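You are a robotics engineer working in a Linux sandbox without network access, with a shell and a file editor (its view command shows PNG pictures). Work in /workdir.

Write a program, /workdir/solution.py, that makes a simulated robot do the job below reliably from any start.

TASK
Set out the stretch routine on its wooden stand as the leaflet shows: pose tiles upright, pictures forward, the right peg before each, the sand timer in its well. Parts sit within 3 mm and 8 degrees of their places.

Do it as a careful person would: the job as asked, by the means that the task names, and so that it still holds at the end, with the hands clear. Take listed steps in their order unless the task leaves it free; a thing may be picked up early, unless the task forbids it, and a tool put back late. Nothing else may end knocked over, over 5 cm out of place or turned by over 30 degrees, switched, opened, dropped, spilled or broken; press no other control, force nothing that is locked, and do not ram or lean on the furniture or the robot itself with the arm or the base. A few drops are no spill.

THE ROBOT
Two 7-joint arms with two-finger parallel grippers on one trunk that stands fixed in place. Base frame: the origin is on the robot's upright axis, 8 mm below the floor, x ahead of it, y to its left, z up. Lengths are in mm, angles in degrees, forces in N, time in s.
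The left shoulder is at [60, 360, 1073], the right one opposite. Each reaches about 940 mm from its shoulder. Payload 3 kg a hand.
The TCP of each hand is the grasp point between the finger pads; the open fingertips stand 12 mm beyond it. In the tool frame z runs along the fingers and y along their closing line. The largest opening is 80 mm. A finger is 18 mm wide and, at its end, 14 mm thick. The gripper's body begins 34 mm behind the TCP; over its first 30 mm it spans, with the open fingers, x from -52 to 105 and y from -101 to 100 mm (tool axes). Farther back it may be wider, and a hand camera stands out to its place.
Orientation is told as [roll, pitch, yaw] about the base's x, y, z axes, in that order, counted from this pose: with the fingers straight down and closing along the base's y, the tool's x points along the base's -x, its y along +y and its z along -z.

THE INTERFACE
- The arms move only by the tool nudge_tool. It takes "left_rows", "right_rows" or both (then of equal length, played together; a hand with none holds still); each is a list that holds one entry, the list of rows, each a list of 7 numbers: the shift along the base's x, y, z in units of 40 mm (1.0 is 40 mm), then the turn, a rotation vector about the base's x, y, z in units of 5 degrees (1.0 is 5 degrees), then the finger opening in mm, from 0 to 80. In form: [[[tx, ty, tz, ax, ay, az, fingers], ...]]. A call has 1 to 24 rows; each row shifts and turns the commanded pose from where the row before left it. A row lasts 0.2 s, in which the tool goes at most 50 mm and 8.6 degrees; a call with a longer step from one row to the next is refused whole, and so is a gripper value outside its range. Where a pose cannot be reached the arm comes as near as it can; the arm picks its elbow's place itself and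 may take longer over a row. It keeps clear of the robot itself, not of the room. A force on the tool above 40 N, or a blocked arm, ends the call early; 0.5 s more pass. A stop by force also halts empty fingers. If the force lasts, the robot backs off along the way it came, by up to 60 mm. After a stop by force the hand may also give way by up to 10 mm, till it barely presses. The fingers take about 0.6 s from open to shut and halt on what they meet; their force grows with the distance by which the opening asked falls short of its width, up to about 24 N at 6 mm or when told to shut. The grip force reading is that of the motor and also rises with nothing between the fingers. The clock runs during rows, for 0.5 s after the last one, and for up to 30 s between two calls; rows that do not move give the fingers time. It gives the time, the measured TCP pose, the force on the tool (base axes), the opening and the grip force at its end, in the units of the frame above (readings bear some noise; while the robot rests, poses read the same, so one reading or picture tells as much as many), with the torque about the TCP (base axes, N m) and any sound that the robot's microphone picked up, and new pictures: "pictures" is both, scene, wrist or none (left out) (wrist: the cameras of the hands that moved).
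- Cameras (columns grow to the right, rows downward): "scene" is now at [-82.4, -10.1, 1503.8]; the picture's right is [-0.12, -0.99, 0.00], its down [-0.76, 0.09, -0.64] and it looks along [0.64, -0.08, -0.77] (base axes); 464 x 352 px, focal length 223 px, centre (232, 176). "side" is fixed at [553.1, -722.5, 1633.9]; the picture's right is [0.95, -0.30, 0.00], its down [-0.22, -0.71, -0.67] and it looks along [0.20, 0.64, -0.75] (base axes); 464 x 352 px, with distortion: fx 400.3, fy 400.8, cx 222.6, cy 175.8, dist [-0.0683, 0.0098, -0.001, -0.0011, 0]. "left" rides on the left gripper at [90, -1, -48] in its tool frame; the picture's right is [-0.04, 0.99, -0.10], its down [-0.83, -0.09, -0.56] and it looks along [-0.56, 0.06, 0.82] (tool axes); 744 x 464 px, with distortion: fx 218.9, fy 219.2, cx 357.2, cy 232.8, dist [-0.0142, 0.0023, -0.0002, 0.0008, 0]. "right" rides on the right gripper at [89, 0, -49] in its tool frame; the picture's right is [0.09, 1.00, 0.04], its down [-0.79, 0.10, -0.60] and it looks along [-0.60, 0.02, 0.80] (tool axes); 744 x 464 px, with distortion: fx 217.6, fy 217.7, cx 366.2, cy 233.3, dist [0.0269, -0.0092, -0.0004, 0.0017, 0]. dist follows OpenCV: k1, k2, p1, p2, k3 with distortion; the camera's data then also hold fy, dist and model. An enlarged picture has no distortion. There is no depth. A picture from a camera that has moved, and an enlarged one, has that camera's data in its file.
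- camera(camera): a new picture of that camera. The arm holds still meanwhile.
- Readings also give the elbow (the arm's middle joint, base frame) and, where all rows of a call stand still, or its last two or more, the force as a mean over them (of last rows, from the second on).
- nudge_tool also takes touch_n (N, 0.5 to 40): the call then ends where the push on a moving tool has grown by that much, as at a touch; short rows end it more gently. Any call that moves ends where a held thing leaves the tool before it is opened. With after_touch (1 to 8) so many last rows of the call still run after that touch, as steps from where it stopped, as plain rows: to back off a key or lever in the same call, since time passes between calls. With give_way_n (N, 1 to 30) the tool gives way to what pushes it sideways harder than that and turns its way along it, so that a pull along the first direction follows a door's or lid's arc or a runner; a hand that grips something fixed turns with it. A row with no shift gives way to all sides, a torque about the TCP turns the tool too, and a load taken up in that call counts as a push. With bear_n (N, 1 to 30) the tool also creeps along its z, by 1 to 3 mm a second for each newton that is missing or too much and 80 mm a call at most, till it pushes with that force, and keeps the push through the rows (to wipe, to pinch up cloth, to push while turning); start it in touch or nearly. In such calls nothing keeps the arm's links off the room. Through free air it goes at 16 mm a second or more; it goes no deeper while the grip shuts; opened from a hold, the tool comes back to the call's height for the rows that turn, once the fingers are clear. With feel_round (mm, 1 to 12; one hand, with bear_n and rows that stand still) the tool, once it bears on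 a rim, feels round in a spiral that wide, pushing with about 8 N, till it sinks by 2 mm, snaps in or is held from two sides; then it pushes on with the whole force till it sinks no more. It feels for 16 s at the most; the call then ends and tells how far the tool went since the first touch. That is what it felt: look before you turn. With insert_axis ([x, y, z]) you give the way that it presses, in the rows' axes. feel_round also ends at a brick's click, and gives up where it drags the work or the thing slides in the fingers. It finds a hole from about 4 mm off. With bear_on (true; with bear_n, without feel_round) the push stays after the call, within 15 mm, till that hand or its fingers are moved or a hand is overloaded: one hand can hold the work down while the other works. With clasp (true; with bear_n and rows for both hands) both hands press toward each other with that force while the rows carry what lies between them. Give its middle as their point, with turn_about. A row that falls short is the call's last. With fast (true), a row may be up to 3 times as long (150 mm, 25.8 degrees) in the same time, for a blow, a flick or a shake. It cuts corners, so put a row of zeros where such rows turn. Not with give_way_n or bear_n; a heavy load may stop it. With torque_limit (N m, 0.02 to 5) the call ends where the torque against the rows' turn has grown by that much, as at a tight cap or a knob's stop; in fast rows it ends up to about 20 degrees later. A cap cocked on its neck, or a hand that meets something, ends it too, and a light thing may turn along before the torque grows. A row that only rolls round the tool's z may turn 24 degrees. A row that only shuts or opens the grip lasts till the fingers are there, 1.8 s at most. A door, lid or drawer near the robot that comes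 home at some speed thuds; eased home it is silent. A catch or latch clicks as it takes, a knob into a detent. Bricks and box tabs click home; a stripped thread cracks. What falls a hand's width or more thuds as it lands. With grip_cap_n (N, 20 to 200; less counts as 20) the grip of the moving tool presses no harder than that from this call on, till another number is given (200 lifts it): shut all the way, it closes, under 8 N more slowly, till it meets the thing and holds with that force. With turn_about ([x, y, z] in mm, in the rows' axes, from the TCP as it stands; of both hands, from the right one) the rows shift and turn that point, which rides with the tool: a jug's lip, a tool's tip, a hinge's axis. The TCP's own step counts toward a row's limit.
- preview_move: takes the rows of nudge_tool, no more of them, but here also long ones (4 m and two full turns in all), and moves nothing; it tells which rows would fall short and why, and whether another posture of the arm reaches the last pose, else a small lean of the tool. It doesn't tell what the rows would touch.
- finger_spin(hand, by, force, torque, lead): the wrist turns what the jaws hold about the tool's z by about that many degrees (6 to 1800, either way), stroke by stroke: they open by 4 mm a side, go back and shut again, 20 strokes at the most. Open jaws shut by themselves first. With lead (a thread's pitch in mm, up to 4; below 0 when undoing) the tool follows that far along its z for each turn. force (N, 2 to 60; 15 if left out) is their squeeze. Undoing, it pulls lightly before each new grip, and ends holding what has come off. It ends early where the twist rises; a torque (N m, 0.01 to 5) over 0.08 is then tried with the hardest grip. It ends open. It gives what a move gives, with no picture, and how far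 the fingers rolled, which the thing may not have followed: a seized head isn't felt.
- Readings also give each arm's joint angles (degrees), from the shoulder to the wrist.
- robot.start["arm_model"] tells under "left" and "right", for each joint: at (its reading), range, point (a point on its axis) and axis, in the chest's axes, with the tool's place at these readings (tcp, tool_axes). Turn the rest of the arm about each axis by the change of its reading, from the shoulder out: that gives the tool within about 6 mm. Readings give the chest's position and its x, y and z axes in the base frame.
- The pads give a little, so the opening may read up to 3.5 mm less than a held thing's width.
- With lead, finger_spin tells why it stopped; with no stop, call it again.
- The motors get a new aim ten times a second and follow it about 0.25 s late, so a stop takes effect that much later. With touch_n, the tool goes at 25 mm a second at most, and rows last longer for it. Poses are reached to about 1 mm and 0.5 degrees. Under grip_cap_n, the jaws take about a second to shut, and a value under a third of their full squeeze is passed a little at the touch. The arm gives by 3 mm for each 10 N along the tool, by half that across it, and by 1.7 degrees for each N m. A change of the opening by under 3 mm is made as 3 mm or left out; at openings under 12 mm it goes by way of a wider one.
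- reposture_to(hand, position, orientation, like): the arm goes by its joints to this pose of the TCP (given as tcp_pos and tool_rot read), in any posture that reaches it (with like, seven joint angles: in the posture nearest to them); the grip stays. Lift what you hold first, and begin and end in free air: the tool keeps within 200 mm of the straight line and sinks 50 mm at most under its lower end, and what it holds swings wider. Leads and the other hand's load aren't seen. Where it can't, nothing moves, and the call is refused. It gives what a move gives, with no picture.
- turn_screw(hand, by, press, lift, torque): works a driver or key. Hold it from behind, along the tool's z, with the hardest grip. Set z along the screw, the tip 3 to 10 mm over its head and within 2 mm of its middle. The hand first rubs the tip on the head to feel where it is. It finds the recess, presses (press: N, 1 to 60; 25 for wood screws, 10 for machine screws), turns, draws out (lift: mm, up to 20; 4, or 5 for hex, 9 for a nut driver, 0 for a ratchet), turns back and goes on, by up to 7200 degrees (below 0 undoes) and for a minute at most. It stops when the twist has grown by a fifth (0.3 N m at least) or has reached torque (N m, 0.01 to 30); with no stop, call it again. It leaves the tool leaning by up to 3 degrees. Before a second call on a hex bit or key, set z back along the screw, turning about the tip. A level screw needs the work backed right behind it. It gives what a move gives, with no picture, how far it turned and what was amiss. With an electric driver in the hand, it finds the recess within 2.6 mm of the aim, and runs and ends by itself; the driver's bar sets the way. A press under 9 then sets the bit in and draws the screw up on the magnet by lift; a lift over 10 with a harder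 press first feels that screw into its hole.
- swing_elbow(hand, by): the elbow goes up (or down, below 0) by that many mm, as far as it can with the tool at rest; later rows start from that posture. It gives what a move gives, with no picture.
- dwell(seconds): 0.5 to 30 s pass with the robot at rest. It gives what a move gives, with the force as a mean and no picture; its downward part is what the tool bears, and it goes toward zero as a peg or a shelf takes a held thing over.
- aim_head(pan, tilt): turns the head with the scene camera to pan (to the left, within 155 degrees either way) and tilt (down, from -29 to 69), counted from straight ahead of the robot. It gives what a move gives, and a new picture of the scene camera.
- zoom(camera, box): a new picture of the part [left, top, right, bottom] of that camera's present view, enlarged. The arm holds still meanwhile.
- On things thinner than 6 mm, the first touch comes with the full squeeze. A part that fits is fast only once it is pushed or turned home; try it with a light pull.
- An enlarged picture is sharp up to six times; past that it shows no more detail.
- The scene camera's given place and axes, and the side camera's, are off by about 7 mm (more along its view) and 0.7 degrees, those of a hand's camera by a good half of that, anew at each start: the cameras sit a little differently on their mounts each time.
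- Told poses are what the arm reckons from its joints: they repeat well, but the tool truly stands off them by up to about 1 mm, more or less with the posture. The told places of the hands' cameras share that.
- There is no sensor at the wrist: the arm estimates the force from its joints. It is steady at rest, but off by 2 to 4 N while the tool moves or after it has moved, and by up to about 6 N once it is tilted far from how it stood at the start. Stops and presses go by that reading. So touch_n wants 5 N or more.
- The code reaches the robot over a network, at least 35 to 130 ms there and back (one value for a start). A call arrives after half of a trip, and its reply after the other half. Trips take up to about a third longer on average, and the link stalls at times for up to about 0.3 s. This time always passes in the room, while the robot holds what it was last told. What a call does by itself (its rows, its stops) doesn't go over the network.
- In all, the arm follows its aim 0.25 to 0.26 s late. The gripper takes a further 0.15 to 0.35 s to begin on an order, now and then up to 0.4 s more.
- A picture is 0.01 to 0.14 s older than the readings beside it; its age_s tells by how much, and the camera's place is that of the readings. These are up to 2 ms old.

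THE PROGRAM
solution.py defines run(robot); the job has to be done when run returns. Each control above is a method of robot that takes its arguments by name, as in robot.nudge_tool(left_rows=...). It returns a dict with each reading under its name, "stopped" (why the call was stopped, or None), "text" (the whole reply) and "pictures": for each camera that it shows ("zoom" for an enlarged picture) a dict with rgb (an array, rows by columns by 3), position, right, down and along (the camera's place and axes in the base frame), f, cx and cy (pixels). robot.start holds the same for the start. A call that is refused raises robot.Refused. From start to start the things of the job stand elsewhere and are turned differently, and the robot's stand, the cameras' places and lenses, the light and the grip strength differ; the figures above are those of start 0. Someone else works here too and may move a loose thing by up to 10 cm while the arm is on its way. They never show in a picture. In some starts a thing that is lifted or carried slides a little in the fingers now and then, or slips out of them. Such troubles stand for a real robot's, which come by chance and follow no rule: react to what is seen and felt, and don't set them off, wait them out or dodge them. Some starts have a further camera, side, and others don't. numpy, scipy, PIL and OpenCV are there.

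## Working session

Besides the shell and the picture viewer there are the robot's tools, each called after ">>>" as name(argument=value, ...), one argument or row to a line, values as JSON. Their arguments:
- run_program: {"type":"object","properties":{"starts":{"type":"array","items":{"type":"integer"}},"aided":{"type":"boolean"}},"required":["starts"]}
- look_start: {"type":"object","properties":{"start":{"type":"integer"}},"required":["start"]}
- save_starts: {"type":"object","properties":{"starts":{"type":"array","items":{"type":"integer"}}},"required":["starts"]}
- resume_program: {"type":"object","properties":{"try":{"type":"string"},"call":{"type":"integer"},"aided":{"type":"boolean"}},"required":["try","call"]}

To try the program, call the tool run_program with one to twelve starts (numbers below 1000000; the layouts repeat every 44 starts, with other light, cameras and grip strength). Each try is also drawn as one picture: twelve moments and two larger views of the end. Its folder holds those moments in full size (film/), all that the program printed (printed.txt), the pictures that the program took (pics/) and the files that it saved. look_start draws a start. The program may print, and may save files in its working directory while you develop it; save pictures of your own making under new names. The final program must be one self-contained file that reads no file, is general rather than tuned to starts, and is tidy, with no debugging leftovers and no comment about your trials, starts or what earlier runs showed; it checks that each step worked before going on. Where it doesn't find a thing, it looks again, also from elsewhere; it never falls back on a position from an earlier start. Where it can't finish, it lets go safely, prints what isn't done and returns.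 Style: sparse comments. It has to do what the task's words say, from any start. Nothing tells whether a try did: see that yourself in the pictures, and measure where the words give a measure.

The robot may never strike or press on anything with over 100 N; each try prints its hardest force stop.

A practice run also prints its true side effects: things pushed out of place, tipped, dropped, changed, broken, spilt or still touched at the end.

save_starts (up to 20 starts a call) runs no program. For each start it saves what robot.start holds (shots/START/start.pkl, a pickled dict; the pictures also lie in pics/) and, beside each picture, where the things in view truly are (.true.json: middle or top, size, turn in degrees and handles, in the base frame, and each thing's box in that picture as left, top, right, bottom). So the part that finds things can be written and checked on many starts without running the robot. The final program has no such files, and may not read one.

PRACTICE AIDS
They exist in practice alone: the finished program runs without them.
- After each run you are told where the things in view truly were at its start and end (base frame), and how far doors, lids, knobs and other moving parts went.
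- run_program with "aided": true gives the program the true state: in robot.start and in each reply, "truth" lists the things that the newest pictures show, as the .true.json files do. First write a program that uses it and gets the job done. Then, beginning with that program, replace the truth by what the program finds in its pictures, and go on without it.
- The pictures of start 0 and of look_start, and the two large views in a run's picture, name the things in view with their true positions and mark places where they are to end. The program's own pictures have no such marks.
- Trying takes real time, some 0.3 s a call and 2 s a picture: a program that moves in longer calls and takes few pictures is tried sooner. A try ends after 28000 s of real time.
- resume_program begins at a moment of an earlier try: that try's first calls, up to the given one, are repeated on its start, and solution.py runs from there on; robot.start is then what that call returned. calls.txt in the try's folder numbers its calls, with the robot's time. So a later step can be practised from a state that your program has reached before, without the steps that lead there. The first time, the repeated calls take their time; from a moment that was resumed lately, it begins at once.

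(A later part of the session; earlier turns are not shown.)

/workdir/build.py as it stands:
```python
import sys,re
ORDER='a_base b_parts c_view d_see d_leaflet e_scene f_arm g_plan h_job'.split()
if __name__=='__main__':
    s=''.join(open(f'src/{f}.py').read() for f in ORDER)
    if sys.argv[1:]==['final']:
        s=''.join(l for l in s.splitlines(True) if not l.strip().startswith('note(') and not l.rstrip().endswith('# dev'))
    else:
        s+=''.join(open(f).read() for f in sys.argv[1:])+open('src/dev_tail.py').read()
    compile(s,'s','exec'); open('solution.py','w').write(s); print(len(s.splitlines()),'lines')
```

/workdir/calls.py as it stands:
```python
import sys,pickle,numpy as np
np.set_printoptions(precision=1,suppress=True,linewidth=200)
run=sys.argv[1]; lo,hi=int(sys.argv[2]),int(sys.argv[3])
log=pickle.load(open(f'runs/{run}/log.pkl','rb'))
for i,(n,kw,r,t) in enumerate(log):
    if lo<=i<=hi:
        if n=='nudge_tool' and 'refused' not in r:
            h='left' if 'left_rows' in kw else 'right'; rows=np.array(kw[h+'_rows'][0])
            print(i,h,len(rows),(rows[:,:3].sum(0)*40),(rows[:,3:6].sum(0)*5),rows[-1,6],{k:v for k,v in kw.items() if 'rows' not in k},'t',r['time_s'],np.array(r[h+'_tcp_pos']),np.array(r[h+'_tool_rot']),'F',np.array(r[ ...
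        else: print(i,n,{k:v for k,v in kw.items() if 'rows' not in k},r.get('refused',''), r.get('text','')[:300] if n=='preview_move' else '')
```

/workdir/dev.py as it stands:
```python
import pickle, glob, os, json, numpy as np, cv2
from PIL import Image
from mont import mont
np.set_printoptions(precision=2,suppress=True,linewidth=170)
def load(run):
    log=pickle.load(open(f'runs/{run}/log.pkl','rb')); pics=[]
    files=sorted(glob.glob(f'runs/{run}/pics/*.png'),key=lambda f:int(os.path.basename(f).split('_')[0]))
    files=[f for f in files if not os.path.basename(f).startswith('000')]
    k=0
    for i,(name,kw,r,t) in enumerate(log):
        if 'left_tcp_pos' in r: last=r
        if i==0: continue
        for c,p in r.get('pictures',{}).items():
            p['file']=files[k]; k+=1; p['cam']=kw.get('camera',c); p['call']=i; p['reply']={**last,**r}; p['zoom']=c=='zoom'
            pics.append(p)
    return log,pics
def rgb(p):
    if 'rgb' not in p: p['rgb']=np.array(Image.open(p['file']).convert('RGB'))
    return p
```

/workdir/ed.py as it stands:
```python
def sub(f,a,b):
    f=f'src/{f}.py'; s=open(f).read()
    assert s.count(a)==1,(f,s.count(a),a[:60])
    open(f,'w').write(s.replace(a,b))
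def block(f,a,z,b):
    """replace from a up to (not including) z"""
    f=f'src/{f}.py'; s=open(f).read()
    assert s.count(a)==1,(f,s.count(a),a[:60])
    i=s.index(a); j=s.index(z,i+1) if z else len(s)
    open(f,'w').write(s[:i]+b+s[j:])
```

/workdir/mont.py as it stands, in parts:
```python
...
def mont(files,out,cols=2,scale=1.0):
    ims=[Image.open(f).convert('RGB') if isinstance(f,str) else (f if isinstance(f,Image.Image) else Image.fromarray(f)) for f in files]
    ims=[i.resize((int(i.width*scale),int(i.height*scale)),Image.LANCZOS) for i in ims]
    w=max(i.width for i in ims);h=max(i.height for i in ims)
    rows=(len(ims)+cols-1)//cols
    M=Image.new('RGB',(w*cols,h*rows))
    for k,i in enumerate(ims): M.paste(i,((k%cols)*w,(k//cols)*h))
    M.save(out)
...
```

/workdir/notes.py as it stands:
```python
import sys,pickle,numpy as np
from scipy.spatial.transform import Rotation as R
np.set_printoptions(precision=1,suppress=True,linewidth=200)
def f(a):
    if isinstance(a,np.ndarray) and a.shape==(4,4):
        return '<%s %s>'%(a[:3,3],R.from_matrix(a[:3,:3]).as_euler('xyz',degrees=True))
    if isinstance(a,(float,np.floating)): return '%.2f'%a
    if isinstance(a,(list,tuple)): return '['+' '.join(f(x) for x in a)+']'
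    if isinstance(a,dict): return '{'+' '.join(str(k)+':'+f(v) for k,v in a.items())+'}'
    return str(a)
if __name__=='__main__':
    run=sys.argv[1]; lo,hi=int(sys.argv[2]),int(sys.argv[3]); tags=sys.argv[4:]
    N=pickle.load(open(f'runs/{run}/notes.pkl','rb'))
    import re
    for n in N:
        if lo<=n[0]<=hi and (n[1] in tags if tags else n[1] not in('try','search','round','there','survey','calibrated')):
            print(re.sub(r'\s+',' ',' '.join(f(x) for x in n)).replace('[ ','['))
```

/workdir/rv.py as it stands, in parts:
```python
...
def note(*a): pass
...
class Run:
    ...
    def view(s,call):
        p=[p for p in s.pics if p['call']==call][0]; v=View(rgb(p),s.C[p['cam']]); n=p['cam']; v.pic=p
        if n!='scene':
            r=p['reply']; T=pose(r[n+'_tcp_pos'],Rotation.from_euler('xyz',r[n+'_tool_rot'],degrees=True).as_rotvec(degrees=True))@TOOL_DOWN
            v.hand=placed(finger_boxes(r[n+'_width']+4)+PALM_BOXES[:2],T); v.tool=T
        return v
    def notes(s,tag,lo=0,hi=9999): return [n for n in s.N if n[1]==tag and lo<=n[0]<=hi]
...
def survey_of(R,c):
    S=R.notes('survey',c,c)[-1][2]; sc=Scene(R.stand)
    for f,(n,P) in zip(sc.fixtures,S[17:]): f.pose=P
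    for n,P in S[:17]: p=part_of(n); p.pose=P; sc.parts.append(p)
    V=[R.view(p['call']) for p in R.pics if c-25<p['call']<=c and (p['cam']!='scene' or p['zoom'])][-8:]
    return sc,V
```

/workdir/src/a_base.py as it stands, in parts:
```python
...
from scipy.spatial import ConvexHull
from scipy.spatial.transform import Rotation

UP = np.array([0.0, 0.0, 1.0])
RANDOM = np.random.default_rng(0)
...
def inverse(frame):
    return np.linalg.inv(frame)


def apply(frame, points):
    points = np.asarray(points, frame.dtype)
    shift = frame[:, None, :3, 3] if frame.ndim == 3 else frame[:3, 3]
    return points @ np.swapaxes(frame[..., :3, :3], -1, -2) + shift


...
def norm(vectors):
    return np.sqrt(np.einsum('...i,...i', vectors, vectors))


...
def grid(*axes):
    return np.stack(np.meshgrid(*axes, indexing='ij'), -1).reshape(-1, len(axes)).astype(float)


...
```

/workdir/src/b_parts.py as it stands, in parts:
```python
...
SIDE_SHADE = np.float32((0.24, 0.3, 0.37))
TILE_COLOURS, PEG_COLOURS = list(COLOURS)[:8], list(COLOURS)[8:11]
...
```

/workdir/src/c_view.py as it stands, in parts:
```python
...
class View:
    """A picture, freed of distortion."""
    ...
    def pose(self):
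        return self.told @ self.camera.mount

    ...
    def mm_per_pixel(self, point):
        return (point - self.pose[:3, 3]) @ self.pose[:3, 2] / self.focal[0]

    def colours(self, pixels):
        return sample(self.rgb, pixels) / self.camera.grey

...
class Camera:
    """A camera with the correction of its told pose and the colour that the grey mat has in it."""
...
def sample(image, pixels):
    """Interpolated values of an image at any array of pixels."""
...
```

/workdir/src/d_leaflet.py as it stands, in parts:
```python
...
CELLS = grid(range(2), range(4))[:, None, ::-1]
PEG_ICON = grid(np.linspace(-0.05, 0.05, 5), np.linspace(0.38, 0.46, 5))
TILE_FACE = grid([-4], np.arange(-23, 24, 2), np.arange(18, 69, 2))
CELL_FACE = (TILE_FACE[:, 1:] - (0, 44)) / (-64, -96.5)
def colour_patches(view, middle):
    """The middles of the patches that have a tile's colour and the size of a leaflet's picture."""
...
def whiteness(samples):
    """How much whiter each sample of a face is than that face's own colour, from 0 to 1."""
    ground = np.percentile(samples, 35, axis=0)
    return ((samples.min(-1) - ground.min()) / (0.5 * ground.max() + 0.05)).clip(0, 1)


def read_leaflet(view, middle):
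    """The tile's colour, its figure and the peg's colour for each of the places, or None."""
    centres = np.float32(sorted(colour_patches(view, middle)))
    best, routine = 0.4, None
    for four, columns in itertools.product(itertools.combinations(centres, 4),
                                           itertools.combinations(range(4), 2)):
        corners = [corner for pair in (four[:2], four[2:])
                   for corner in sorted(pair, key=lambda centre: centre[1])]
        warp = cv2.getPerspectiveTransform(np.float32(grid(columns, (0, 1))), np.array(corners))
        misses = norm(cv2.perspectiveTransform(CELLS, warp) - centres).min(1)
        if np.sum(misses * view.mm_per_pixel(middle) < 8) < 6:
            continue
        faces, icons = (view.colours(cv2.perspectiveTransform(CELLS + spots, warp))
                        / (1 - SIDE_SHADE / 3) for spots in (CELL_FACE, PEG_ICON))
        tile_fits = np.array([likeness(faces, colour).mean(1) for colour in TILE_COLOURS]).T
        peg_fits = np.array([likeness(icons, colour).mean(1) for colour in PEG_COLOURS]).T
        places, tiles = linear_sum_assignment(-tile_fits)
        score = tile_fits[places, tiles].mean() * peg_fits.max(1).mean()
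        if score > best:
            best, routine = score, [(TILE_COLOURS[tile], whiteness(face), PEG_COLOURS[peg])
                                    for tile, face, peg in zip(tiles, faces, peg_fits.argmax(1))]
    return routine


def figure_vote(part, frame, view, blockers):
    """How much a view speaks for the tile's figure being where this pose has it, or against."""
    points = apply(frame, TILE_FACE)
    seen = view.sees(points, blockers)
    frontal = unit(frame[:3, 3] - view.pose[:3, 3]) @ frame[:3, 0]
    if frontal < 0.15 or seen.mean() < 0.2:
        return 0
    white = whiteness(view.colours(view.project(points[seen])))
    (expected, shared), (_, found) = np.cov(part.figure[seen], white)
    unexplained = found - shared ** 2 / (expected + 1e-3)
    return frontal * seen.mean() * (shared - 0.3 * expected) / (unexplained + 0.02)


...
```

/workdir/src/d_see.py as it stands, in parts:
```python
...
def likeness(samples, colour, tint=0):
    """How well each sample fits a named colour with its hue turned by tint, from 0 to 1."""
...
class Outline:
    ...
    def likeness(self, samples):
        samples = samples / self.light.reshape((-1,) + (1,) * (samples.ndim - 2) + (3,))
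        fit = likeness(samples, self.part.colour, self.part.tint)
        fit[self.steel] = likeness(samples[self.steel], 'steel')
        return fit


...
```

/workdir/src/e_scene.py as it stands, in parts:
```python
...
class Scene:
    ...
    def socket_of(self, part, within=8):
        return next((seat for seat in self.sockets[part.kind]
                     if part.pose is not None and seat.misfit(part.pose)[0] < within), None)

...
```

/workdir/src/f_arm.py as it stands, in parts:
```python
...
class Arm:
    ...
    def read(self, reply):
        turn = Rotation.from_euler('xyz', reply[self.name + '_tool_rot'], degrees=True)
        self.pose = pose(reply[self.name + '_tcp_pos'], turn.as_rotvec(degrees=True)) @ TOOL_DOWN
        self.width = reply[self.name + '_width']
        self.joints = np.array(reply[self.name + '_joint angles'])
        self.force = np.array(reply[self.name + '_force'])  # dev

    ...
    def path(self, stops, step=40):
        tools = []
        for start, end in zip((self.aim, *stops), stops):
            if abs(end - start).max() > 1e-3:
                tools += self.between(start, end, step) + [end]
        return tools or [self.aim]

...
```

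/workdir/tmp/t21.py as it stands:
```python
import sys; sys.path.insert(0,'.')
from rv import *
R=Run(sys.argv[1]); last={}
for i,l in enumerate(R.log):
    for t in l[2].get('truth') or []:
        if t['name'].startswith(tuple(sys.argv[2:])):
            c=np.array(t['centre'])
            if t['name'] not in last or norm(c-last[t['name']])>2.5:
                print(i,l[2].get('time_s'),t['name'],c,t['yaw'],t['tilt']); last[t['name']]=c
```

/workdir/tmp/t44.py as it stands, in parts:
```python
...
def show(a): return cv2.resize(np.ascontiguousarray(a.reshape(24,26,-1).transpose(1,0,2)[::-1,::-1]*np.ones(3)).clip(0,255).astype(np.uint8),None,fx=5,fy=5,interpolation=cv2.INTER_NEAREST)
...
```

```bash
cd /workdir && cat data.py | head -60; cat tmp/t44.py; cat > tmp/t51.py <<'EOF'
import sys; sys.path.insert(0,'.')
from rv import *
R=Run(sys.argv[1]); sc,V=survey_of(R,int(sys.argv[2]))
L=[p for p in R.pics if p['zoom'] and p['cam']=='scene' and p['call']>R.notes('calibrated')[0][0]][0]
ims=[cv2.resize(v.rgb.astype(np.uint8),(620,400)) for v in [R.view(L['call'])]+V]
mont(ims,'tmp/a.png',3)
EOF
python tmp/t51.py 019_start68 52
```

```text
from dev import *
from truth import kit_from_truth
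def src(g,*names):
    for f in names: exec(compile(open(f'src/{f}.py').read(),f,'exec'),g)
def dataset(g,s):
    class G: pass
    m=G(); m.__dict__.update(g)
    log,pics=load(f'008_start{s}')
    C={k:m.Camera(None,k) for k in('left','right','scene')}; M={k:c.mount for k,c in C.items()}
    V=[m.View(rgb(p),C[p['cam']]) for p in pics]
    f=f'tmp/cal{s}.pkl'
    if os.path.exists(f):
        S,M2=pickle.load(open(f,'rb'))
        for k in M: M[k][:]=M2[k]
    else:
        S=m.find_stand(V[1],(750, 0, 810, 0), (180, 220, 25, 12)); sight=[];n=[]
        for v in V[2:4]+V[5:17]:
            S1=m.find_stand(v,(*S[:3,3],m.yaw_of(S)),(45,36,25,3)) if v.camera.mount is not M['scene'] else S
            d=m.find_digits(v,S1,[]) if S1 is not None else {}
            n.append(len(d))
            if len(d)>=2: sight.append((v,d))
        S=m.calibrate(sight,list(M.values()),S); print(s,n,M['scene'][:3,3],m.turn_of(M['scene']))
        pickle.dump((S,M),open(f,'wb'))
    for v,p in zip(V,pics): v.pic=p
    for ids in ((2,3),(9,10),(15,16)):
        px=[(V[i],V[i].project(m.apply(S,m.grid([-60,-50,-40],np.arange(-130,150,10),[0])))) for i in ids]
        V[ids[0]].camera.grey=np.median(np.concatenate([m.sample(v.rgb,p[v.shows(p)]) for v,p in px]),0)
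    for v,p in zip(V,pics):
        n=p['cam']
        if n!='scene':
            r=p['reply']; T=m.pose(r[n+'_tcp_pos'],m.Rotation.from_euler('xyz',r[n+'_tool_rot'],degrees=True).as_rotvec(degrees=True))@np.diag([-1.,1,-1,1])
            v.hand=m.placed(m.finger_boxes(r[n+'_width'])+m.PALM_BOXES,T); v.tool=T
    return log,V,S,M
def draw_boxes(g,v,boxes,im=None,col=(0,255,0),k=1):
    im=cv2.resize(v.rgb.astype(np.uint8),None,fx=k,fy=k,interpolation=cv2.INTER_CUBIC) if im is None else im
    c=g['grid']((-1,1),(-1,1),(-1,1))
    for m,h in boxes:
        P=g['apply'](m,c*h)
        for i in range(8):
            for j in range(i):
                if abs(c[i]-c[j]).sum()==2:
                    L=np.linspace(P[i],P[j],20); L=L[(L-v.pose[:3,3])@v.pose[:3,2]>8]
                    if len(L)>1: cv2.polylines(im,[(((v.project(L)+.5)*k-.5)*8).round().astype(np.int32)],False,col,1,cv2.LINE_AA,3)
    return im
NAMES=dict(zip(['pink','orange','yellow','green','teal','blue','purple','grey'],['cobra','left twist','right twist','half plank','child','down dog','tall kneeling','side bend']))
def truth_off(g,part,T,P=None):
    P=part.pose if P is None else P
    if part.kind.name=='tile':
        c=g['apply'](P,(0,0,36)); t=[t for t in T if t['name'].startswith(NAMES[part.colour])]
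    elif part.kind.name=='peg':
        c=g['apply'](P,(0,0,17)); t=[t for t in T if 'peg' in t['name']]
    else: return None,None
    if not t: return None,None
    t=min(t,key=lambda t:np.linalg.norm(c-t['centre']))
    return c-t['centre'],t
def draw_part(g,v,part,P,blockers=[],size=260,col=(0,255,0)):
    px=v.project(g['apply'](P,part.kind.corners)); mid=(px.min(0)+px.max(0))/2; k=size/(np.ptp(px,axis=0).max()*1.5)
    A=np.array([[k,0,size/2-k*mid[0]],[0,k,size/2-k*mid[1]]])
    im=cv2.warpAffine((v.rgb/v.camera.grey*105).clip(0,255).astype(np.uint8),A,(size,size),flags=cv2.INTER_CUBIC)
    o=g['Outline'](part,P[None],v,blockers)
import sys; sys.path.insert(0,'.')
from rv import *
def routine_of(R):
    c=R.notes('calibrated')[0][0]
    for p in R.pics:
        if p['call']>c and (p['zoom'] or p['cam']!='scene'):
            r=read_leaflet(R.view(p['call']),apply(R.stand,(350,0,130)))
            if r: return {a:f for a,f,_ in r}
def show(a): return cv2.resize(np.ascontiguousarray(a.reshape(24,26,-1).transpose(1,0,2)[::-1,::-1]*np.ones(3)).clip(0,255).astype(np.uint8),None,fx=5,fy=5,interpolation=cv2.INTER_NEAREST)
if __name__=='__main__':
    R=Run('018_start29'); F=routine_of(R); ims=[show(f*255) for f in F.values()]
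    for c in (51,752):
        sc,V=survey_of(R,c); p=[p for p in sc.parts if p.colour=='teal'][0]
        for yaw in (0,180):
            fr=p.pose@level(0,0,0,yaw); pts=apply(fr,TILE_FACE); a=[];b=[]
            for v in V:
                seen=v.sees(pts,sc.solids(p)); f=unit(fr[:3,3]-v.pose[:3,3])@fr[:3,0]
                col=v.colours(v.project(pts)); w=np.zeros(len(pts))
                if seen.any(): w[seen]=whiteness(col[seen])
                a.append(show(col*130*(f>.15))); im=show(np.where(seen[:,None],w[:,None]*255,(90,0,0))*(f>.15)); cv2.putText(im,'%.2f'%f,(2,12),0,.4,(255,255,0)); b.append(im)
            ims+=a+b
    ims=[np.pad(i,((2,2),(2,2),(0,0)),constant_values=255) for i in ims]
    mont(ims,'tmp/a.png',8,1)
```

View /workdir/tmp/a.png

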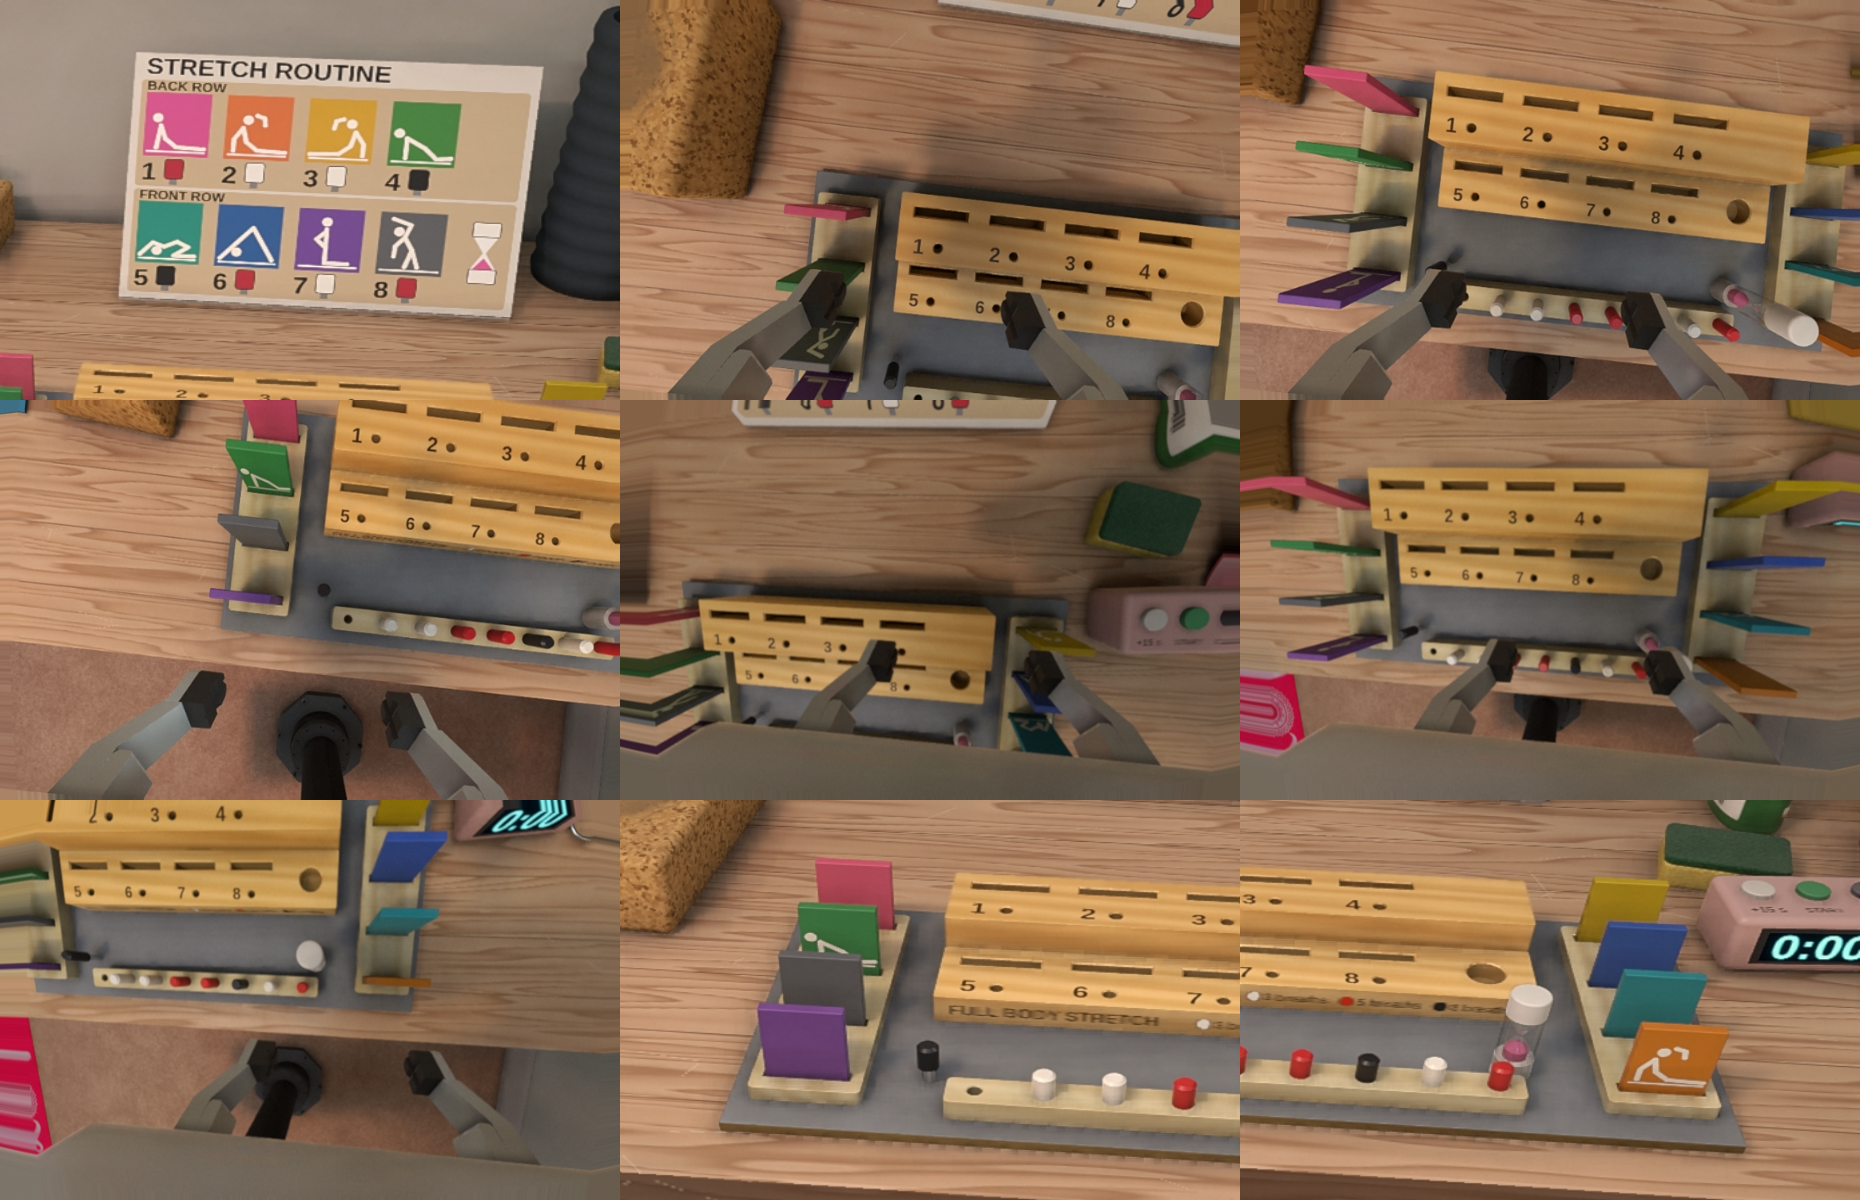

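```bash
cd /workdir && cat > tmp/t52.py <<'EOF'
import sys,os; sys.path.insert(0,'.'); sys.path.insert(0,'tmp')
from rv import *
import t44
ims=[]
for run in sys.argv[1:]:
    R=Run(run); c=R.notes('calibrated')[0][0]
    p=[p for p in R.pics if p['call']>c and p['zoom']][0]; v=R.view(p['call']); mid=apply(R.stand,(350,0,130))
    r=read_leaflet(v,mid); print(run,[(a,c) for a,f,c in r], v.mm_per_pixel(mid))
    im=v.rgb.astype(np.uint8).copy()
    for q in colour_patches(v,mid): cv2.circle(im,tuple(int(x) for x in q),4,(0,255,0),-1)
    im=cv2.resize(im,(480,360)); f=np.vstack([np.hstack([t44.show(x[1]*255) for x in r[i:i+4]]) for i in (0,4)])
    ims.append(np.vstack([im,f]))
mont(ims,'tmp/a.png',4)
EOF
python tmp/t52.py 019_start68 015_start12 018_start24 019_start67
```

```text
019_start68 [('pink', 'red'), ('orange', 'white'), ('yellow', 'white'), ('green', 'white'), ('teal', 'black'), ('blue', 'red'), ('purple', 'white'), ('grey', 'white')] 1.3537911515997605
015_start12 [('pink', 'red'), ('orange', 'white'), ('yellow', 'white'), ('green', 'black'), ('teal', 'black'), ('blue', 'red'), ('purple', 'white'), ('grey', 'red')] 1.3367688288459887
018_start24 [('pink', 'red'), ('orange', 'white'), ('yellow', 'white'), ('green', 'black'), ('teal', 'black'), ('blue', 'red'), ('purple', 'white'), ('grey', 'red')] 1.3592326574056355
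019_start67 [('pink', 'red'), ('orange', 'white'), ('yellow', 'white'), ('green', 'black'), ('teal', 'black'), ('blue', 'red'), ('purple', 'white'), ('grey', 'red')] 1.3498278966177404
```

View /workdir/tmp/a.png

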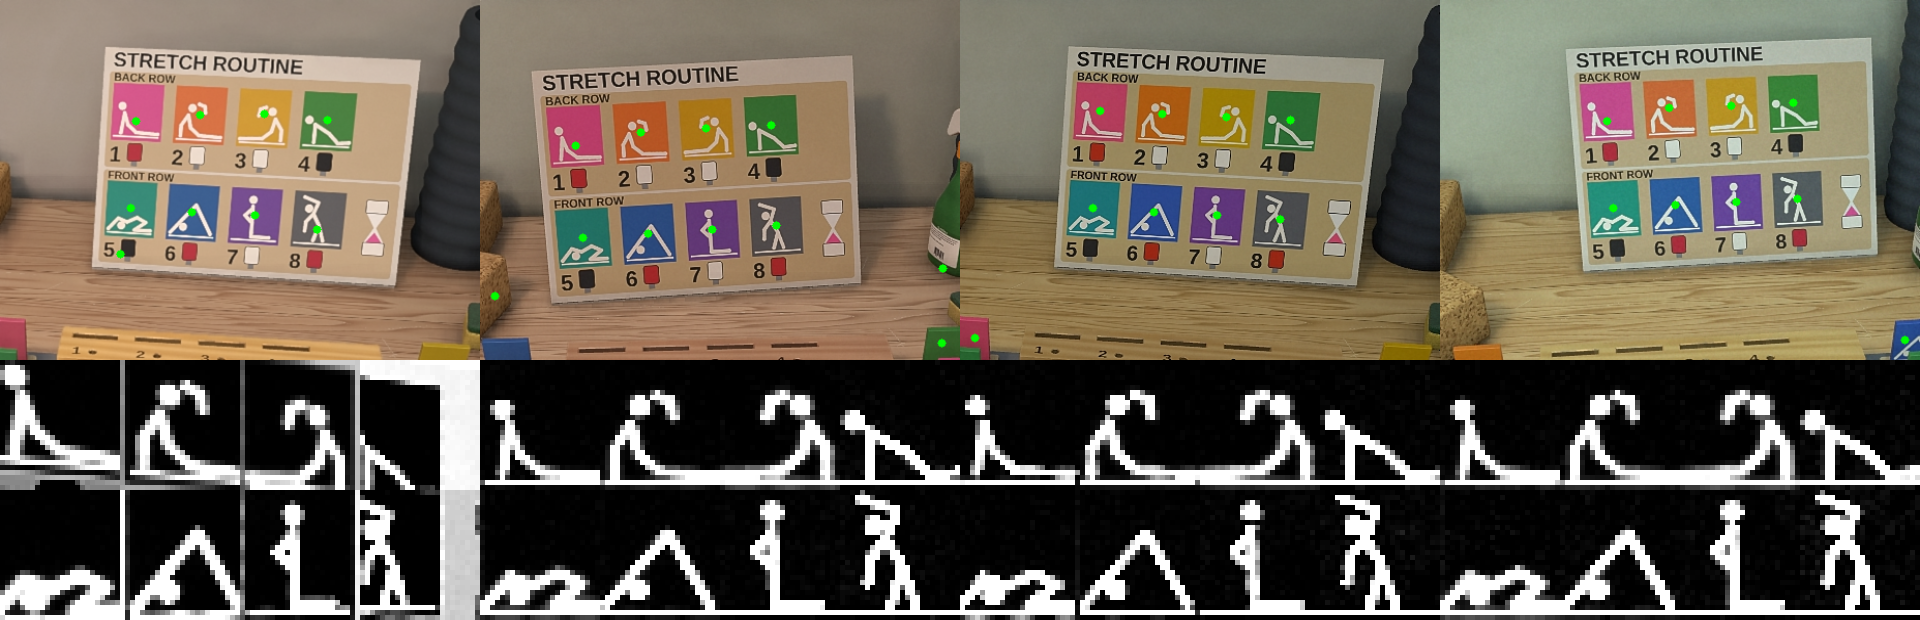

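```bash
cd /workdir && cat > tmp/t53.py <<'EOF'
import sys,os; sys.path.insert(0,'.'); sys.path.insert(0,'tmp')
from rv import *
out=[]
for run in sorted(os.listdir('runs')):
    try:
        R=Run(run); c=R.notes('calibrated')[0][0]
        p=[p for p in R.pics if p['call']>c and p['zoom'] and p['cam']=='scene'][0]
        q=rgb(p); out.append((run,{k:q[k] for k in q if k!='reply'},R.C['scene'].mount,R.C['scene'].grey,R.stand))
    except Exception as e: pass
pickle.dump(out,open('tmp/leaflets.pkl','wb')); print(len(out),[o[0] for o in out][:12])
EOF
python tmp/t53.py; cat > tmp/t54.py <<'EOF'
import sys,os; sys.path.insert(0,'.'); sys.path.insert(0,'tmp')
from rv import *
def leaflets():
    seen=set()
    for run,q,m,g,S in pickle.load(open('tmp/leaflets.pkl','rb')):
        s=run.split('start')[1]
        if s in seen: continue
        seen.add(s); C=Camera(None,'scene'); C.mount=m; C.grey=g
        yield run,View(q,C),apply(S,(350,0,130))
if __name__=='__main__':
    L={r:(v,m) for r,v,m in leaflets()}; print(len(L))
    v,mid=L['018_start24']; c=np.float32(sorted(colour_patches(v,mid))); c=c[c[:,0]>60]
    cells=np.float32([(0,1),(0,0),(1,1),(1,0),(2,1),(2,0),(3,1),(3,0)])
    H=cv2.findHomography(cells,c)[0]; print(cv2.perspectiveTransform(cells[:,None],H)[:,0]-c)
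    g=grid(np.arange(-.7,4.7,.004),np.arange(-.8,1.8,.004/1.5)).reshape(1350,-1,2)
    im=sample(v.rgb,cv2.perspectiveTransform(g,H)).transpose(1,0,2).astype(np.uint8).copy()
    for x in np.arange(-.5,4,.5): cv2.line(im,(int((x+.7)/.004),0),(int((x+.7)/.004),2000),(0,255,0))
    for y in np.arange(-.5,1.6,.25): cv2.line(im,(0,int((y+.8)/.004*1.5)),(2000,int((y+.8)/.004*1.5)),(0,255,0))
    cv2.imwrite('tmp/a.png',im[...,::-1])
EOF
python tmp/t54.py
```

```text
71 ['009_start4', '009_start9', '012_start2', '012_start4', '012_start9', '013_start0', '013_start13', '013_start18', '013_start2', '013_start7', '013_start8', '014_start45']
67
[[-0.02 -0.02]
 [ 0.03  0.09]
 [ 0.05  0.03]
 [-0.08 -0.07]
 [-0.04  0.03]
 [ 0.05 -0.15]
 [ 0.01 -0.04]
 [-0.01  0.13]]
```

View /workdir/tmp/a.png

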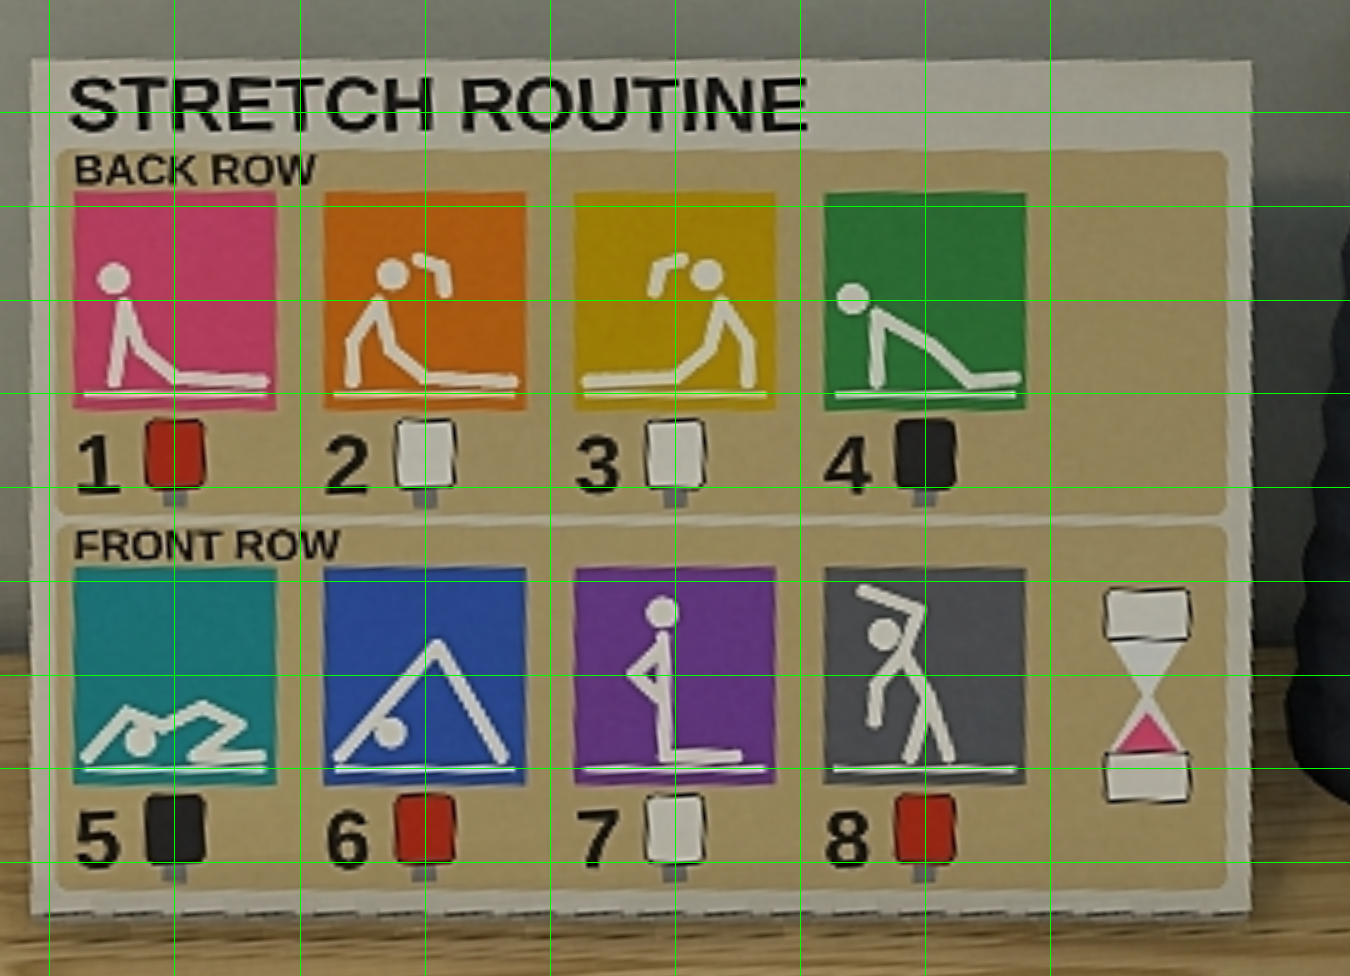

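```bash
cd /workdir && cat > tmp/e51.py <<'EOF'
import sys; sys.path.insert(0,'.')
from ed import *
sub('d_leaflet',"PEG_ICON = grid(","""SQUARE = grid(np.linspace(-0.4, 0.4, 21), np.linspace(-0.285, 0.285, 21))
BARE_PAPER = grid((0.25, 0.35, 0.45), (0.38, 0.48))
PEG_ICON = grid(""")
block('d_leaflet',"def read_leaflet(","def figure_vote(",'''def rough_warps(view, middle):
    """The few maps from the leaflet to the picture that put the most cells on colour patches."""
    centres = np.float32(sorted(colour_patches(view, middle)))
    warps = []
    for four, columns in itertools.product(itertools.combinations(centres, 4),
                                           itertools.combinations(range(4), 2)):
        corners = [corner for pair in (four[:2], four[2:])
                   for corner in sorted(pair, key=lambda centre: centre[1])]
        cells = np.float32(grid(columns, (0, 1)))
        warps.append(cv2.getPerspectiveTransform(cells, np.array(corners)))

    def misses(warp):
        pixels = norm(cv2.perspectiveTransform(CELLS, warp) - centres).min(0)
        return np.sum((pixels * view.mm_per_pixel(middle)).clip(0, 20))
    return sorted(warps, key=misses)[:5]


def centred(view, warp):
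    """Corrects the map till the cells' squares cover as little bare paper as possible."""
    for reach in (0.3, 0.2, 0.06, 0.02):
        paper = view.colours(cv2.perspectiveTransform(CELLS + BARE_PAPER, warp))
        ink = norm(view.rgb / view.camera.grey - np.median(paper, axis=(0, 1))).clip(0, 0.3)
        middles = CELLS + reach * grid(np.linspace(-1, 1, 15), np.linspace(-0.7, 0.7, 15))
        cover = sample(ink, cv2.perspectiveTransform(middles.reshape(-1, 1, 2) + SQUARE, warp))
        best = middles[range(8), cover.mean(1).reshape(8, -1).argmax(1)]
        warp = warp @ cv2.findHomography(CELLS, best)[0]
    return warp


def read_leaflet(view, middle):
    """The tile's colour, its figure and the peg's colour for each of the places, or None."""
    best, routine = 0.3, None
    for rough in rough_warps(view, middle):
        warp = centred(view, rough)
        faces, icons = (view.colours(cv2.perspectiveTransform(CELLS + spots, warp))
                        / (1 - SIDE_SHADE / 3) for spots in (CELL_FACE, PEG_ICON))
        tile_fits = np.array([likeness(faces, colour).mean(1) for colour in TILE_COLOURS]).T
        peg_fits = np.array([likeness(icons, colour).mean(1) for colour in PEG_COLOURS]).T
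        places, tiles = linear_sum_assignment(-tile_fits)
        score = tile_fits[places, tiles].mean() * peg_fits.max(1).min()
        note('leaflet', score, tile_fits, peg_fits, np.percentile(faces, 35, axis=1), icons.mean(1))
        if score > best:
            best, routine = score, [(TILE_COLOURS[tile], whiteness(face), PEG_COLOURS[peg])
                                    for tile, face, peg in zip(tiles, faces, peg_fits.argmax(1))]
    return routine


''')
EOF
python tmp/e51.py; cat > tmp/t55.py <<'EOF'
import sys,os,time; sys.path.insert(0,'.'); sys.path.insert(0,'tmp')
import rv,t54
from rv import *
N=[]; rv.note=lambda *a:N.append(a)
RIGHT=list(zip(TILE_COLOURS,'red white white black black red white red'.split()))
F=[];S=[];H=[];I=[];t=time.time()
for run,v,mid in t54.leaflets():
    N.clear(); r=read_leaflet(v,mid); n=max(N,key=lambda n:n[1])
    if not r or [(a,c) for a,f,c in r]!=RIGHT: print('WRONG',run,n[1]); continue
    F.append([f for a,f,c in r]); S.append((n[1],np.diag(n[2]).min(),n[3].max(1).min(),len(list(colour_patches(v,mid)))))
    H.append(cv2.cvtColor(np.float32(n[4])[None],cv2.COLOR_RGB2HSV)[0]); I.append(cv2.cvtColor(np.float32(n[5])[None],cv2.COLOR_RGB2HSV)[0])
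    if n[1]<.55 or S[-1][1]<.3: print(run,np.round(S[-1],2),np.diag(n[2]).round(1),n[3].max(1).round(1))
F=np.array(F); M=np.median(F,0); c=np.array([[np.corrcoef(a,b)[0,1] for a,b in zip(f,M)] for f in F]); print('corr min',np.sort(c.min(1))[:5].round(2),np.median(c).round(3),'time',(time.time()-t)/len(F))
for nm,A in (('tiles',np.array(H)),('icons',np.array(I))):
    A[...,0]=(A[...,0]+50)%360-50
    for i in range(8): print(nm,RIGHT[i][nm=='icons'],A[:,i].min(0).round(2),A[:,i].max(0).round(2))
EOF
OMP_NUM_THREADS=1 python tmp/t55.py
```

```text
corr min [0.89 0.92 0.94 0.95 0.95] 0.989 time 0.42505213395873115
tiles pink [-36.34   0.54   1.72] [-13.37   0.72   2.6 ]
tiles orange [15.41  0.63  1.68] [33.63  0.95  2.45]
tiles yellow [38.89  0.68  1.53] [52.47  0.99  2.26]
tiles green [113.26   0.45   1.05] [133.64   0.64   1.58]
tiles teal [163.61   0.6    1.17] [187.89   0.82   1.76]
tiles blue [211.72   0.61   1.35] [224.09   0.76   2.08]
tiles purple [264.17   0.47   1.21] [278.67   0.62   1.86]
tiles grey [172.41   0.01   0.8 ] [231.98   0.09   1.16]
icons red [-12.76   0.65   1.52] [12.59  0.9   2.27]
icons white [33.63  0.    1.75] [185.73   0.12   2.55]
icons white [30.39  0.    1.74] [184.44   0.12   2.54]
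icons black [-44.27   0.     0.35] [309.95   0.06   0.54]
icons black [-47.78   0.01   0.36] [309.59   0.06   0.55]
icons red [-12.3    0.65   1.49] [12.77  0.9   2.22]
icons white [21.02  0.01  1.72] [160.78   0.13   2.51]
icons red [-12.55   0.65   1.44] [12.46  0.9   2.15]
```

```bash
cd /workdir && cat > tmp/t56.py <<'EOF'
import sys,os,time; sys.path.insert(0,'.'); sys.path.insert(0,'tmp')
import rv,t54
from rv import *
N=[]; rv.note=lambda *a:N.append(a); rng=np.random.default_rng(1)
RIGHT=list(zip(TILE_COLOURS,'red white white black black red white red'.split()))
L=list(t54.leaflets()); M=np.median([[f for a,f,c in read_leaflet(v,m)] for r,v,m in L[:15]],0); res=Counter(); cs=[]
for run,v,mid in L:
    base=v.rgb.copy()
    for k in range(3):
        h=cv2.cvtColor(base,cv2.COLOR_RGB2HSV); dh=rng.uniform(-8,8); h[...,0]=(h[...,0]+dh)%360; h[...,1]=(h[...,1]*rng.uniform(.85,1.15)).clip(0,1)
        g=rng.uniform(.85,1.18); v.rgb=np.float32(cv2.cvtColor(h,cv2.COLOR_HSV2RGB)*g*rng.uniform(.96,1.04,3))
        N.clear(); r=read_leaflet(v,mid)
        if not r: res['none']+=1; n=max(N,key=lambda n:n[1]) if N else None; print('none',run,round(dh),round(g,2),len(list(colour_patches(v,mid))),n and (np.diag(n[2]).round(1),n[3].max(1).round(1))); continue
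        ok=[(a,c) for a,f,c in r]==RIGHT; res[ok]+=1; cs.append(min(np.corrcoef(x[1],m)[0,1] for x,m in zip(r,M)))
        if not ok or cs[-1]<.8: print('bad',run,ok,cs[-1])
print(res,np.sort(cs)[:6].round(2))
EOF
OMP_NUM_THREADS=1 python tmp/t56.py
```

```text
bad 015_start5 False 0.9730421583802119
none 016_start60 -5 0.87 12 (array([0.6, 0.6, 0.6, 0.7, 0. , 0. , 0. , 0.1], dtype=float32), array([0.9, 0.7, 0.7, 0.7, 0.3, 0.3, 0.6, 0.6], dtype=float32))
bad 016_start61 False 0.9758895340976435
none 017_start94 -6 1.12 10 (array([0.2, 0.4, 0.7, 0.9, 0.8, 0.8, 0.8, 0.8], dtype=float32), array([0.2, 1. , 1. , 1. , 1. , 0.2, 1. , 0.2], dtype=float32))
none 018_start26 -8 0.93 8 (array([0.7, 0.3, 0.3, 0.8, 0.8, 0.8, 0.8, 0.8], dtype=float32), array([0.4, 1. , 1. , 1. , 1. , 0.5, 1. , 0.4], dtype=float32))
Counter({True: 196, 'none': 3, False: 2}) [0.89 0.91 0.92 0.92 0.92 0.92]
```

```bash
cd /workdir && python - <<'EOF'
from ed import *
sub('d_leaflet',"linear_sum_assignment(-tile_fits)","linear_sum_assignment(-np.log(tile_fits + 1e-6))")
sub('d_leaflet',"key=misses)[:5]","key=misses)[:15]")
sub('d_leaflet',"best, routine = 0.3, None","best, routine = 0.25, None")
sub('d_leaflet',"score = tile_fits[places, tiles].mean() * peg_fits.max(1).min()","score = gmean(tile_fits[places, tiles] * peg_fits.max(1) + 1e-6)")
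sub('a_base',"from scipy.spatial.transform import Rotation\n","from scipy.spatial.transform import Rotation\nfrom scipy.stats import gmean\n")
s=open('tmp/t56.py').read()
s=s.replace("        if not r: res","        W+=[n[1] for n in N if [PEG_COLOURS[i] for i in n[3].argmax(1)]!=[b for a,b in RIGHT]]; B.append(max(n[1] for n in N))\n        if not r: res").replace("cs=[]","cs=[]; W=[]; B=[]")+"print(np.sort(W)[-5:],np.sort(B)[:5])\n"
open('tmp/t56.py','w').write(s)
EOF
OMP_NUM_THREADS=1 python tmp/t56.py
```

```text
Counter({True: 201}) [0.89 0.91 0.91 0.92 0.92 0.92]
[0.52 0.53 0.58 0.59 0.62] [0.35 0.46 0.47 0.52 0.55]
```

```bash
cd /workdir && python tmp/t21.py 015_start12 'right twist' | head -8;  python notes.py 015_start12 0 60 round | grep yellow; python notes.py 019_start67 265 301; python calls.py 019_start67 266 281
```

```text
0 0.0 right twist pose tile [830. 226. 851.] 92.0 0
166 299.8 right twist pose tile [830. 226. 873.] 92.0 0
168 305.5 right twist pose tile [770.  43. 904.] 92.0 0
169 306.9 right twist pose tile [841.  45. 904.] 92.0 0
171 308.5 right twist pose tile [842.  45. 896.] 92.0 0
172 310.4 right twist pose tile [842.  45. 879.] 92.0 0
175 314.4 right twist pose tile [842.  45. 856.] 92.0 0
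187 337.0 right twist pose tile [842.  44. 878.] 92.0 0
52 round yellow tile [0. -0.4 0. -0. ]
265 move purple tile 2.16 right 52 <[692.1 -246.7 872.7] [-180. -20. -174.9]> wood stand <[795.4 14. 810.2] [0. 0. 6.]>
272 seen purple tile <[691.3 -247.5 804.8] [0. -0. -174.3]>
275 gripped purple tile -0.83 52.00 [0.8 1.3 1.3]
276 reference purple tile <[691.4 -248. 804.8] [0. -0. -174.4]> <[692.4 -247.9 803.4] [0. -0. -174.4]>
278 hold purple tile <[691.4 -247.9 827.1] [0. 0.1 -174.4]> [-1. 0. 1.] 0.94 0.94
279 put purple tile False [0.5 2.1 0.6]
279 trouble the purple tile has slipped out of the fingers
301 stand 34 8 <[757.4 13.3 802. ] [0. 0. 5.9]>
266 preview_move {}  every row is in reach
267 right 4 [ 0.   0.  10.5] [-0. -0.  0.] 58.0 {} t 517.8 [786.1  87.1 919.7] [  -0.1   30.  -174.2] F [3.5 0.8 0.9] w 58.4  
268 right 2 [0. 0. 0.] [ 0. -0.  0.] 68.0 {} t 519.0 [786.1  87.2 919.7] [  -0.1   30.  -174.2] F [3.4 0.7 1. ] w 68.5  
269 right 24 [ -73.9 -262.3    0. ] [  21.1   42.  -136.9] 68.0 {} t 524.5 [ 710.4 -175.1  920.1] [ 6.1  7.2 44.3] F [1.6 1.  0.6] w 68.5  
270 right 12 [-20.2 -71.7 -16. ] [-10.8   9.8 -37.5] 68.0 {} t 527.5 [ 690.5 -246.   904.2] [-0.1 19.8  5. ] F [1.4 0.9 2.8] w 68.5  
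271 right 4 [ 1.6 -0.7 -0.3] [0.1 0.2 0.1] 68.0 {} t 529.0 [ 692.3 -246.9  903.3] [ 0.  20.3  5.1] F [ 1.   0.8 -0.8] w 68.5  
272 camera {'camera': 'right'}  
273 right 4 [ 0.2 -0.7 -7.9] [ 0.  -0.1  0.6] 68.0 {} t 530.6 [ 692.7 -247.8  895.9] [ 0.  20.2  5.6] F [1.  0.9 1.5] w 68.5  
274 right 9 [ -0.1   0.1 -23.2] [ 0.  -0.1  0. ] 68.0 {'touch_n': 8} t 533.1 [ 692.2 -248.   871.8] [ 0.  20.2  5.6] F [0.5 1.7 1.3] w 68.5  
275 right 2 [0. 0. 0.] [0. 0. 0.] 44.0 {} t 535.0 [ 692.2 -247.9  871.8] [ 0.  20.3  5.6] F [0.8 1.3 1.3] w 52.0  
276 camera {'camera': 'right'}  
277 right 8 [ 0.  0. 22.] [0. 0. 0.] 44.0 {'touch_n': 9} t 537.4 [ 692.1 -247.8  894.1] [ 0.  20.2  5.6] F [1.3 2.1 1. ] w 52.0  
278 camera {'camera': 'right'}  
279 right 24 [ 22.6 171.1  22.2] [ 14.2 -10.8  52.8] 44.0 {} t 540.3 [ 707.5 -159.4  980.1] [ 0.2 20.2  5.7] F [0.5 2.1 0.6] w 41.9 stopped in row 9 (right hand): the held thing left the tool; the comma 
280 right 24 [136.7  35.3 -22.2] [  5.1 -39.5 138.7] 44.0 {} t 545.8 [ 843.3 -124.2  959. ] [-12.   14.9 146. ] F [1.5 0.4 1.5] w 45.0  
281 right 8 [37.4  9.7 -6.1] [-15.  -12.4  35.1] 44.0 {} t 548.0 [ 880.5 -114.5  953. ] [   0.2   30.2 -173.9] F [ 2.2 -1.4  1.4] w 45.0  
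```

```bash
cd /workdir && cat > tmp/t57.py <<'EOF'
import sys; sys.path.insert(0,'.')
from rv import *
R=Run('019_start67'); ims=[]
for c in (220,301):
    sc,V=survey_of(R,c); ims+=[cv2.resize(v.rgb.astype(np.uint8),(620,440)) for v in V[-1:]]
    for p in sc.parts:
        if p.pose is not None and not sc.socket_of(p,3): print(c,p,(inverse(sc.mat.pose)@p.pose)[:3,3].round(),p.pose[:3,2].round(2))
ims.append(cv2.resize(R.view(278).rgb.astype(np.uint8),(620,440)))
print(apply(inverse(sc.mat.pose),[(707.5,-159.4,980.1),(692.1,-247.8,894.1)]))
print(np.cumsum(np.array(R.log[279][1]['right_rows'][0])[:,:3]*40,0).round()[:14].tolist())
mont(ims,'tmp/a.png',3)
EOF
python tmp/t57.py
```

```text
220 teal tile [-49. 116.   3.] [0.84 0.08 0.54]
220 white sand timer [ -48. -172.    0.] [-0. -0.  1.]
220 white peg [ -88. -145.    5.] [0.01 0.01 1.  ]
301 white sand timer [ -48. -172.    0.] [-0. -0.  1.]
301 white peg [ -88. -145.    5.] [0.01 0.01 1.  ]
[[ -67.82 -166.65  178.22]
 [ -92.33 -252.96   92.22]]
[[0.0, 0.0, 12.0], [0.0, 0.0, 43.0], [0.0, 0.0, 74.0], [0.0, 0.0, 86.0], [0.0, 0.0, 86.0], [2.0, 14.0, 86.0], [9.0, 50.0, 86.0], [15.0, 86.0, 86.0], [21.0, 122.0, 86.0], [24.0, 136.0, 86.0], [24.0, 136.0, 86.0], [24.0, 136.0, 72.0], [24.0, 136.0, 36.0], [24.0, 136.0, 22.0]]
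```

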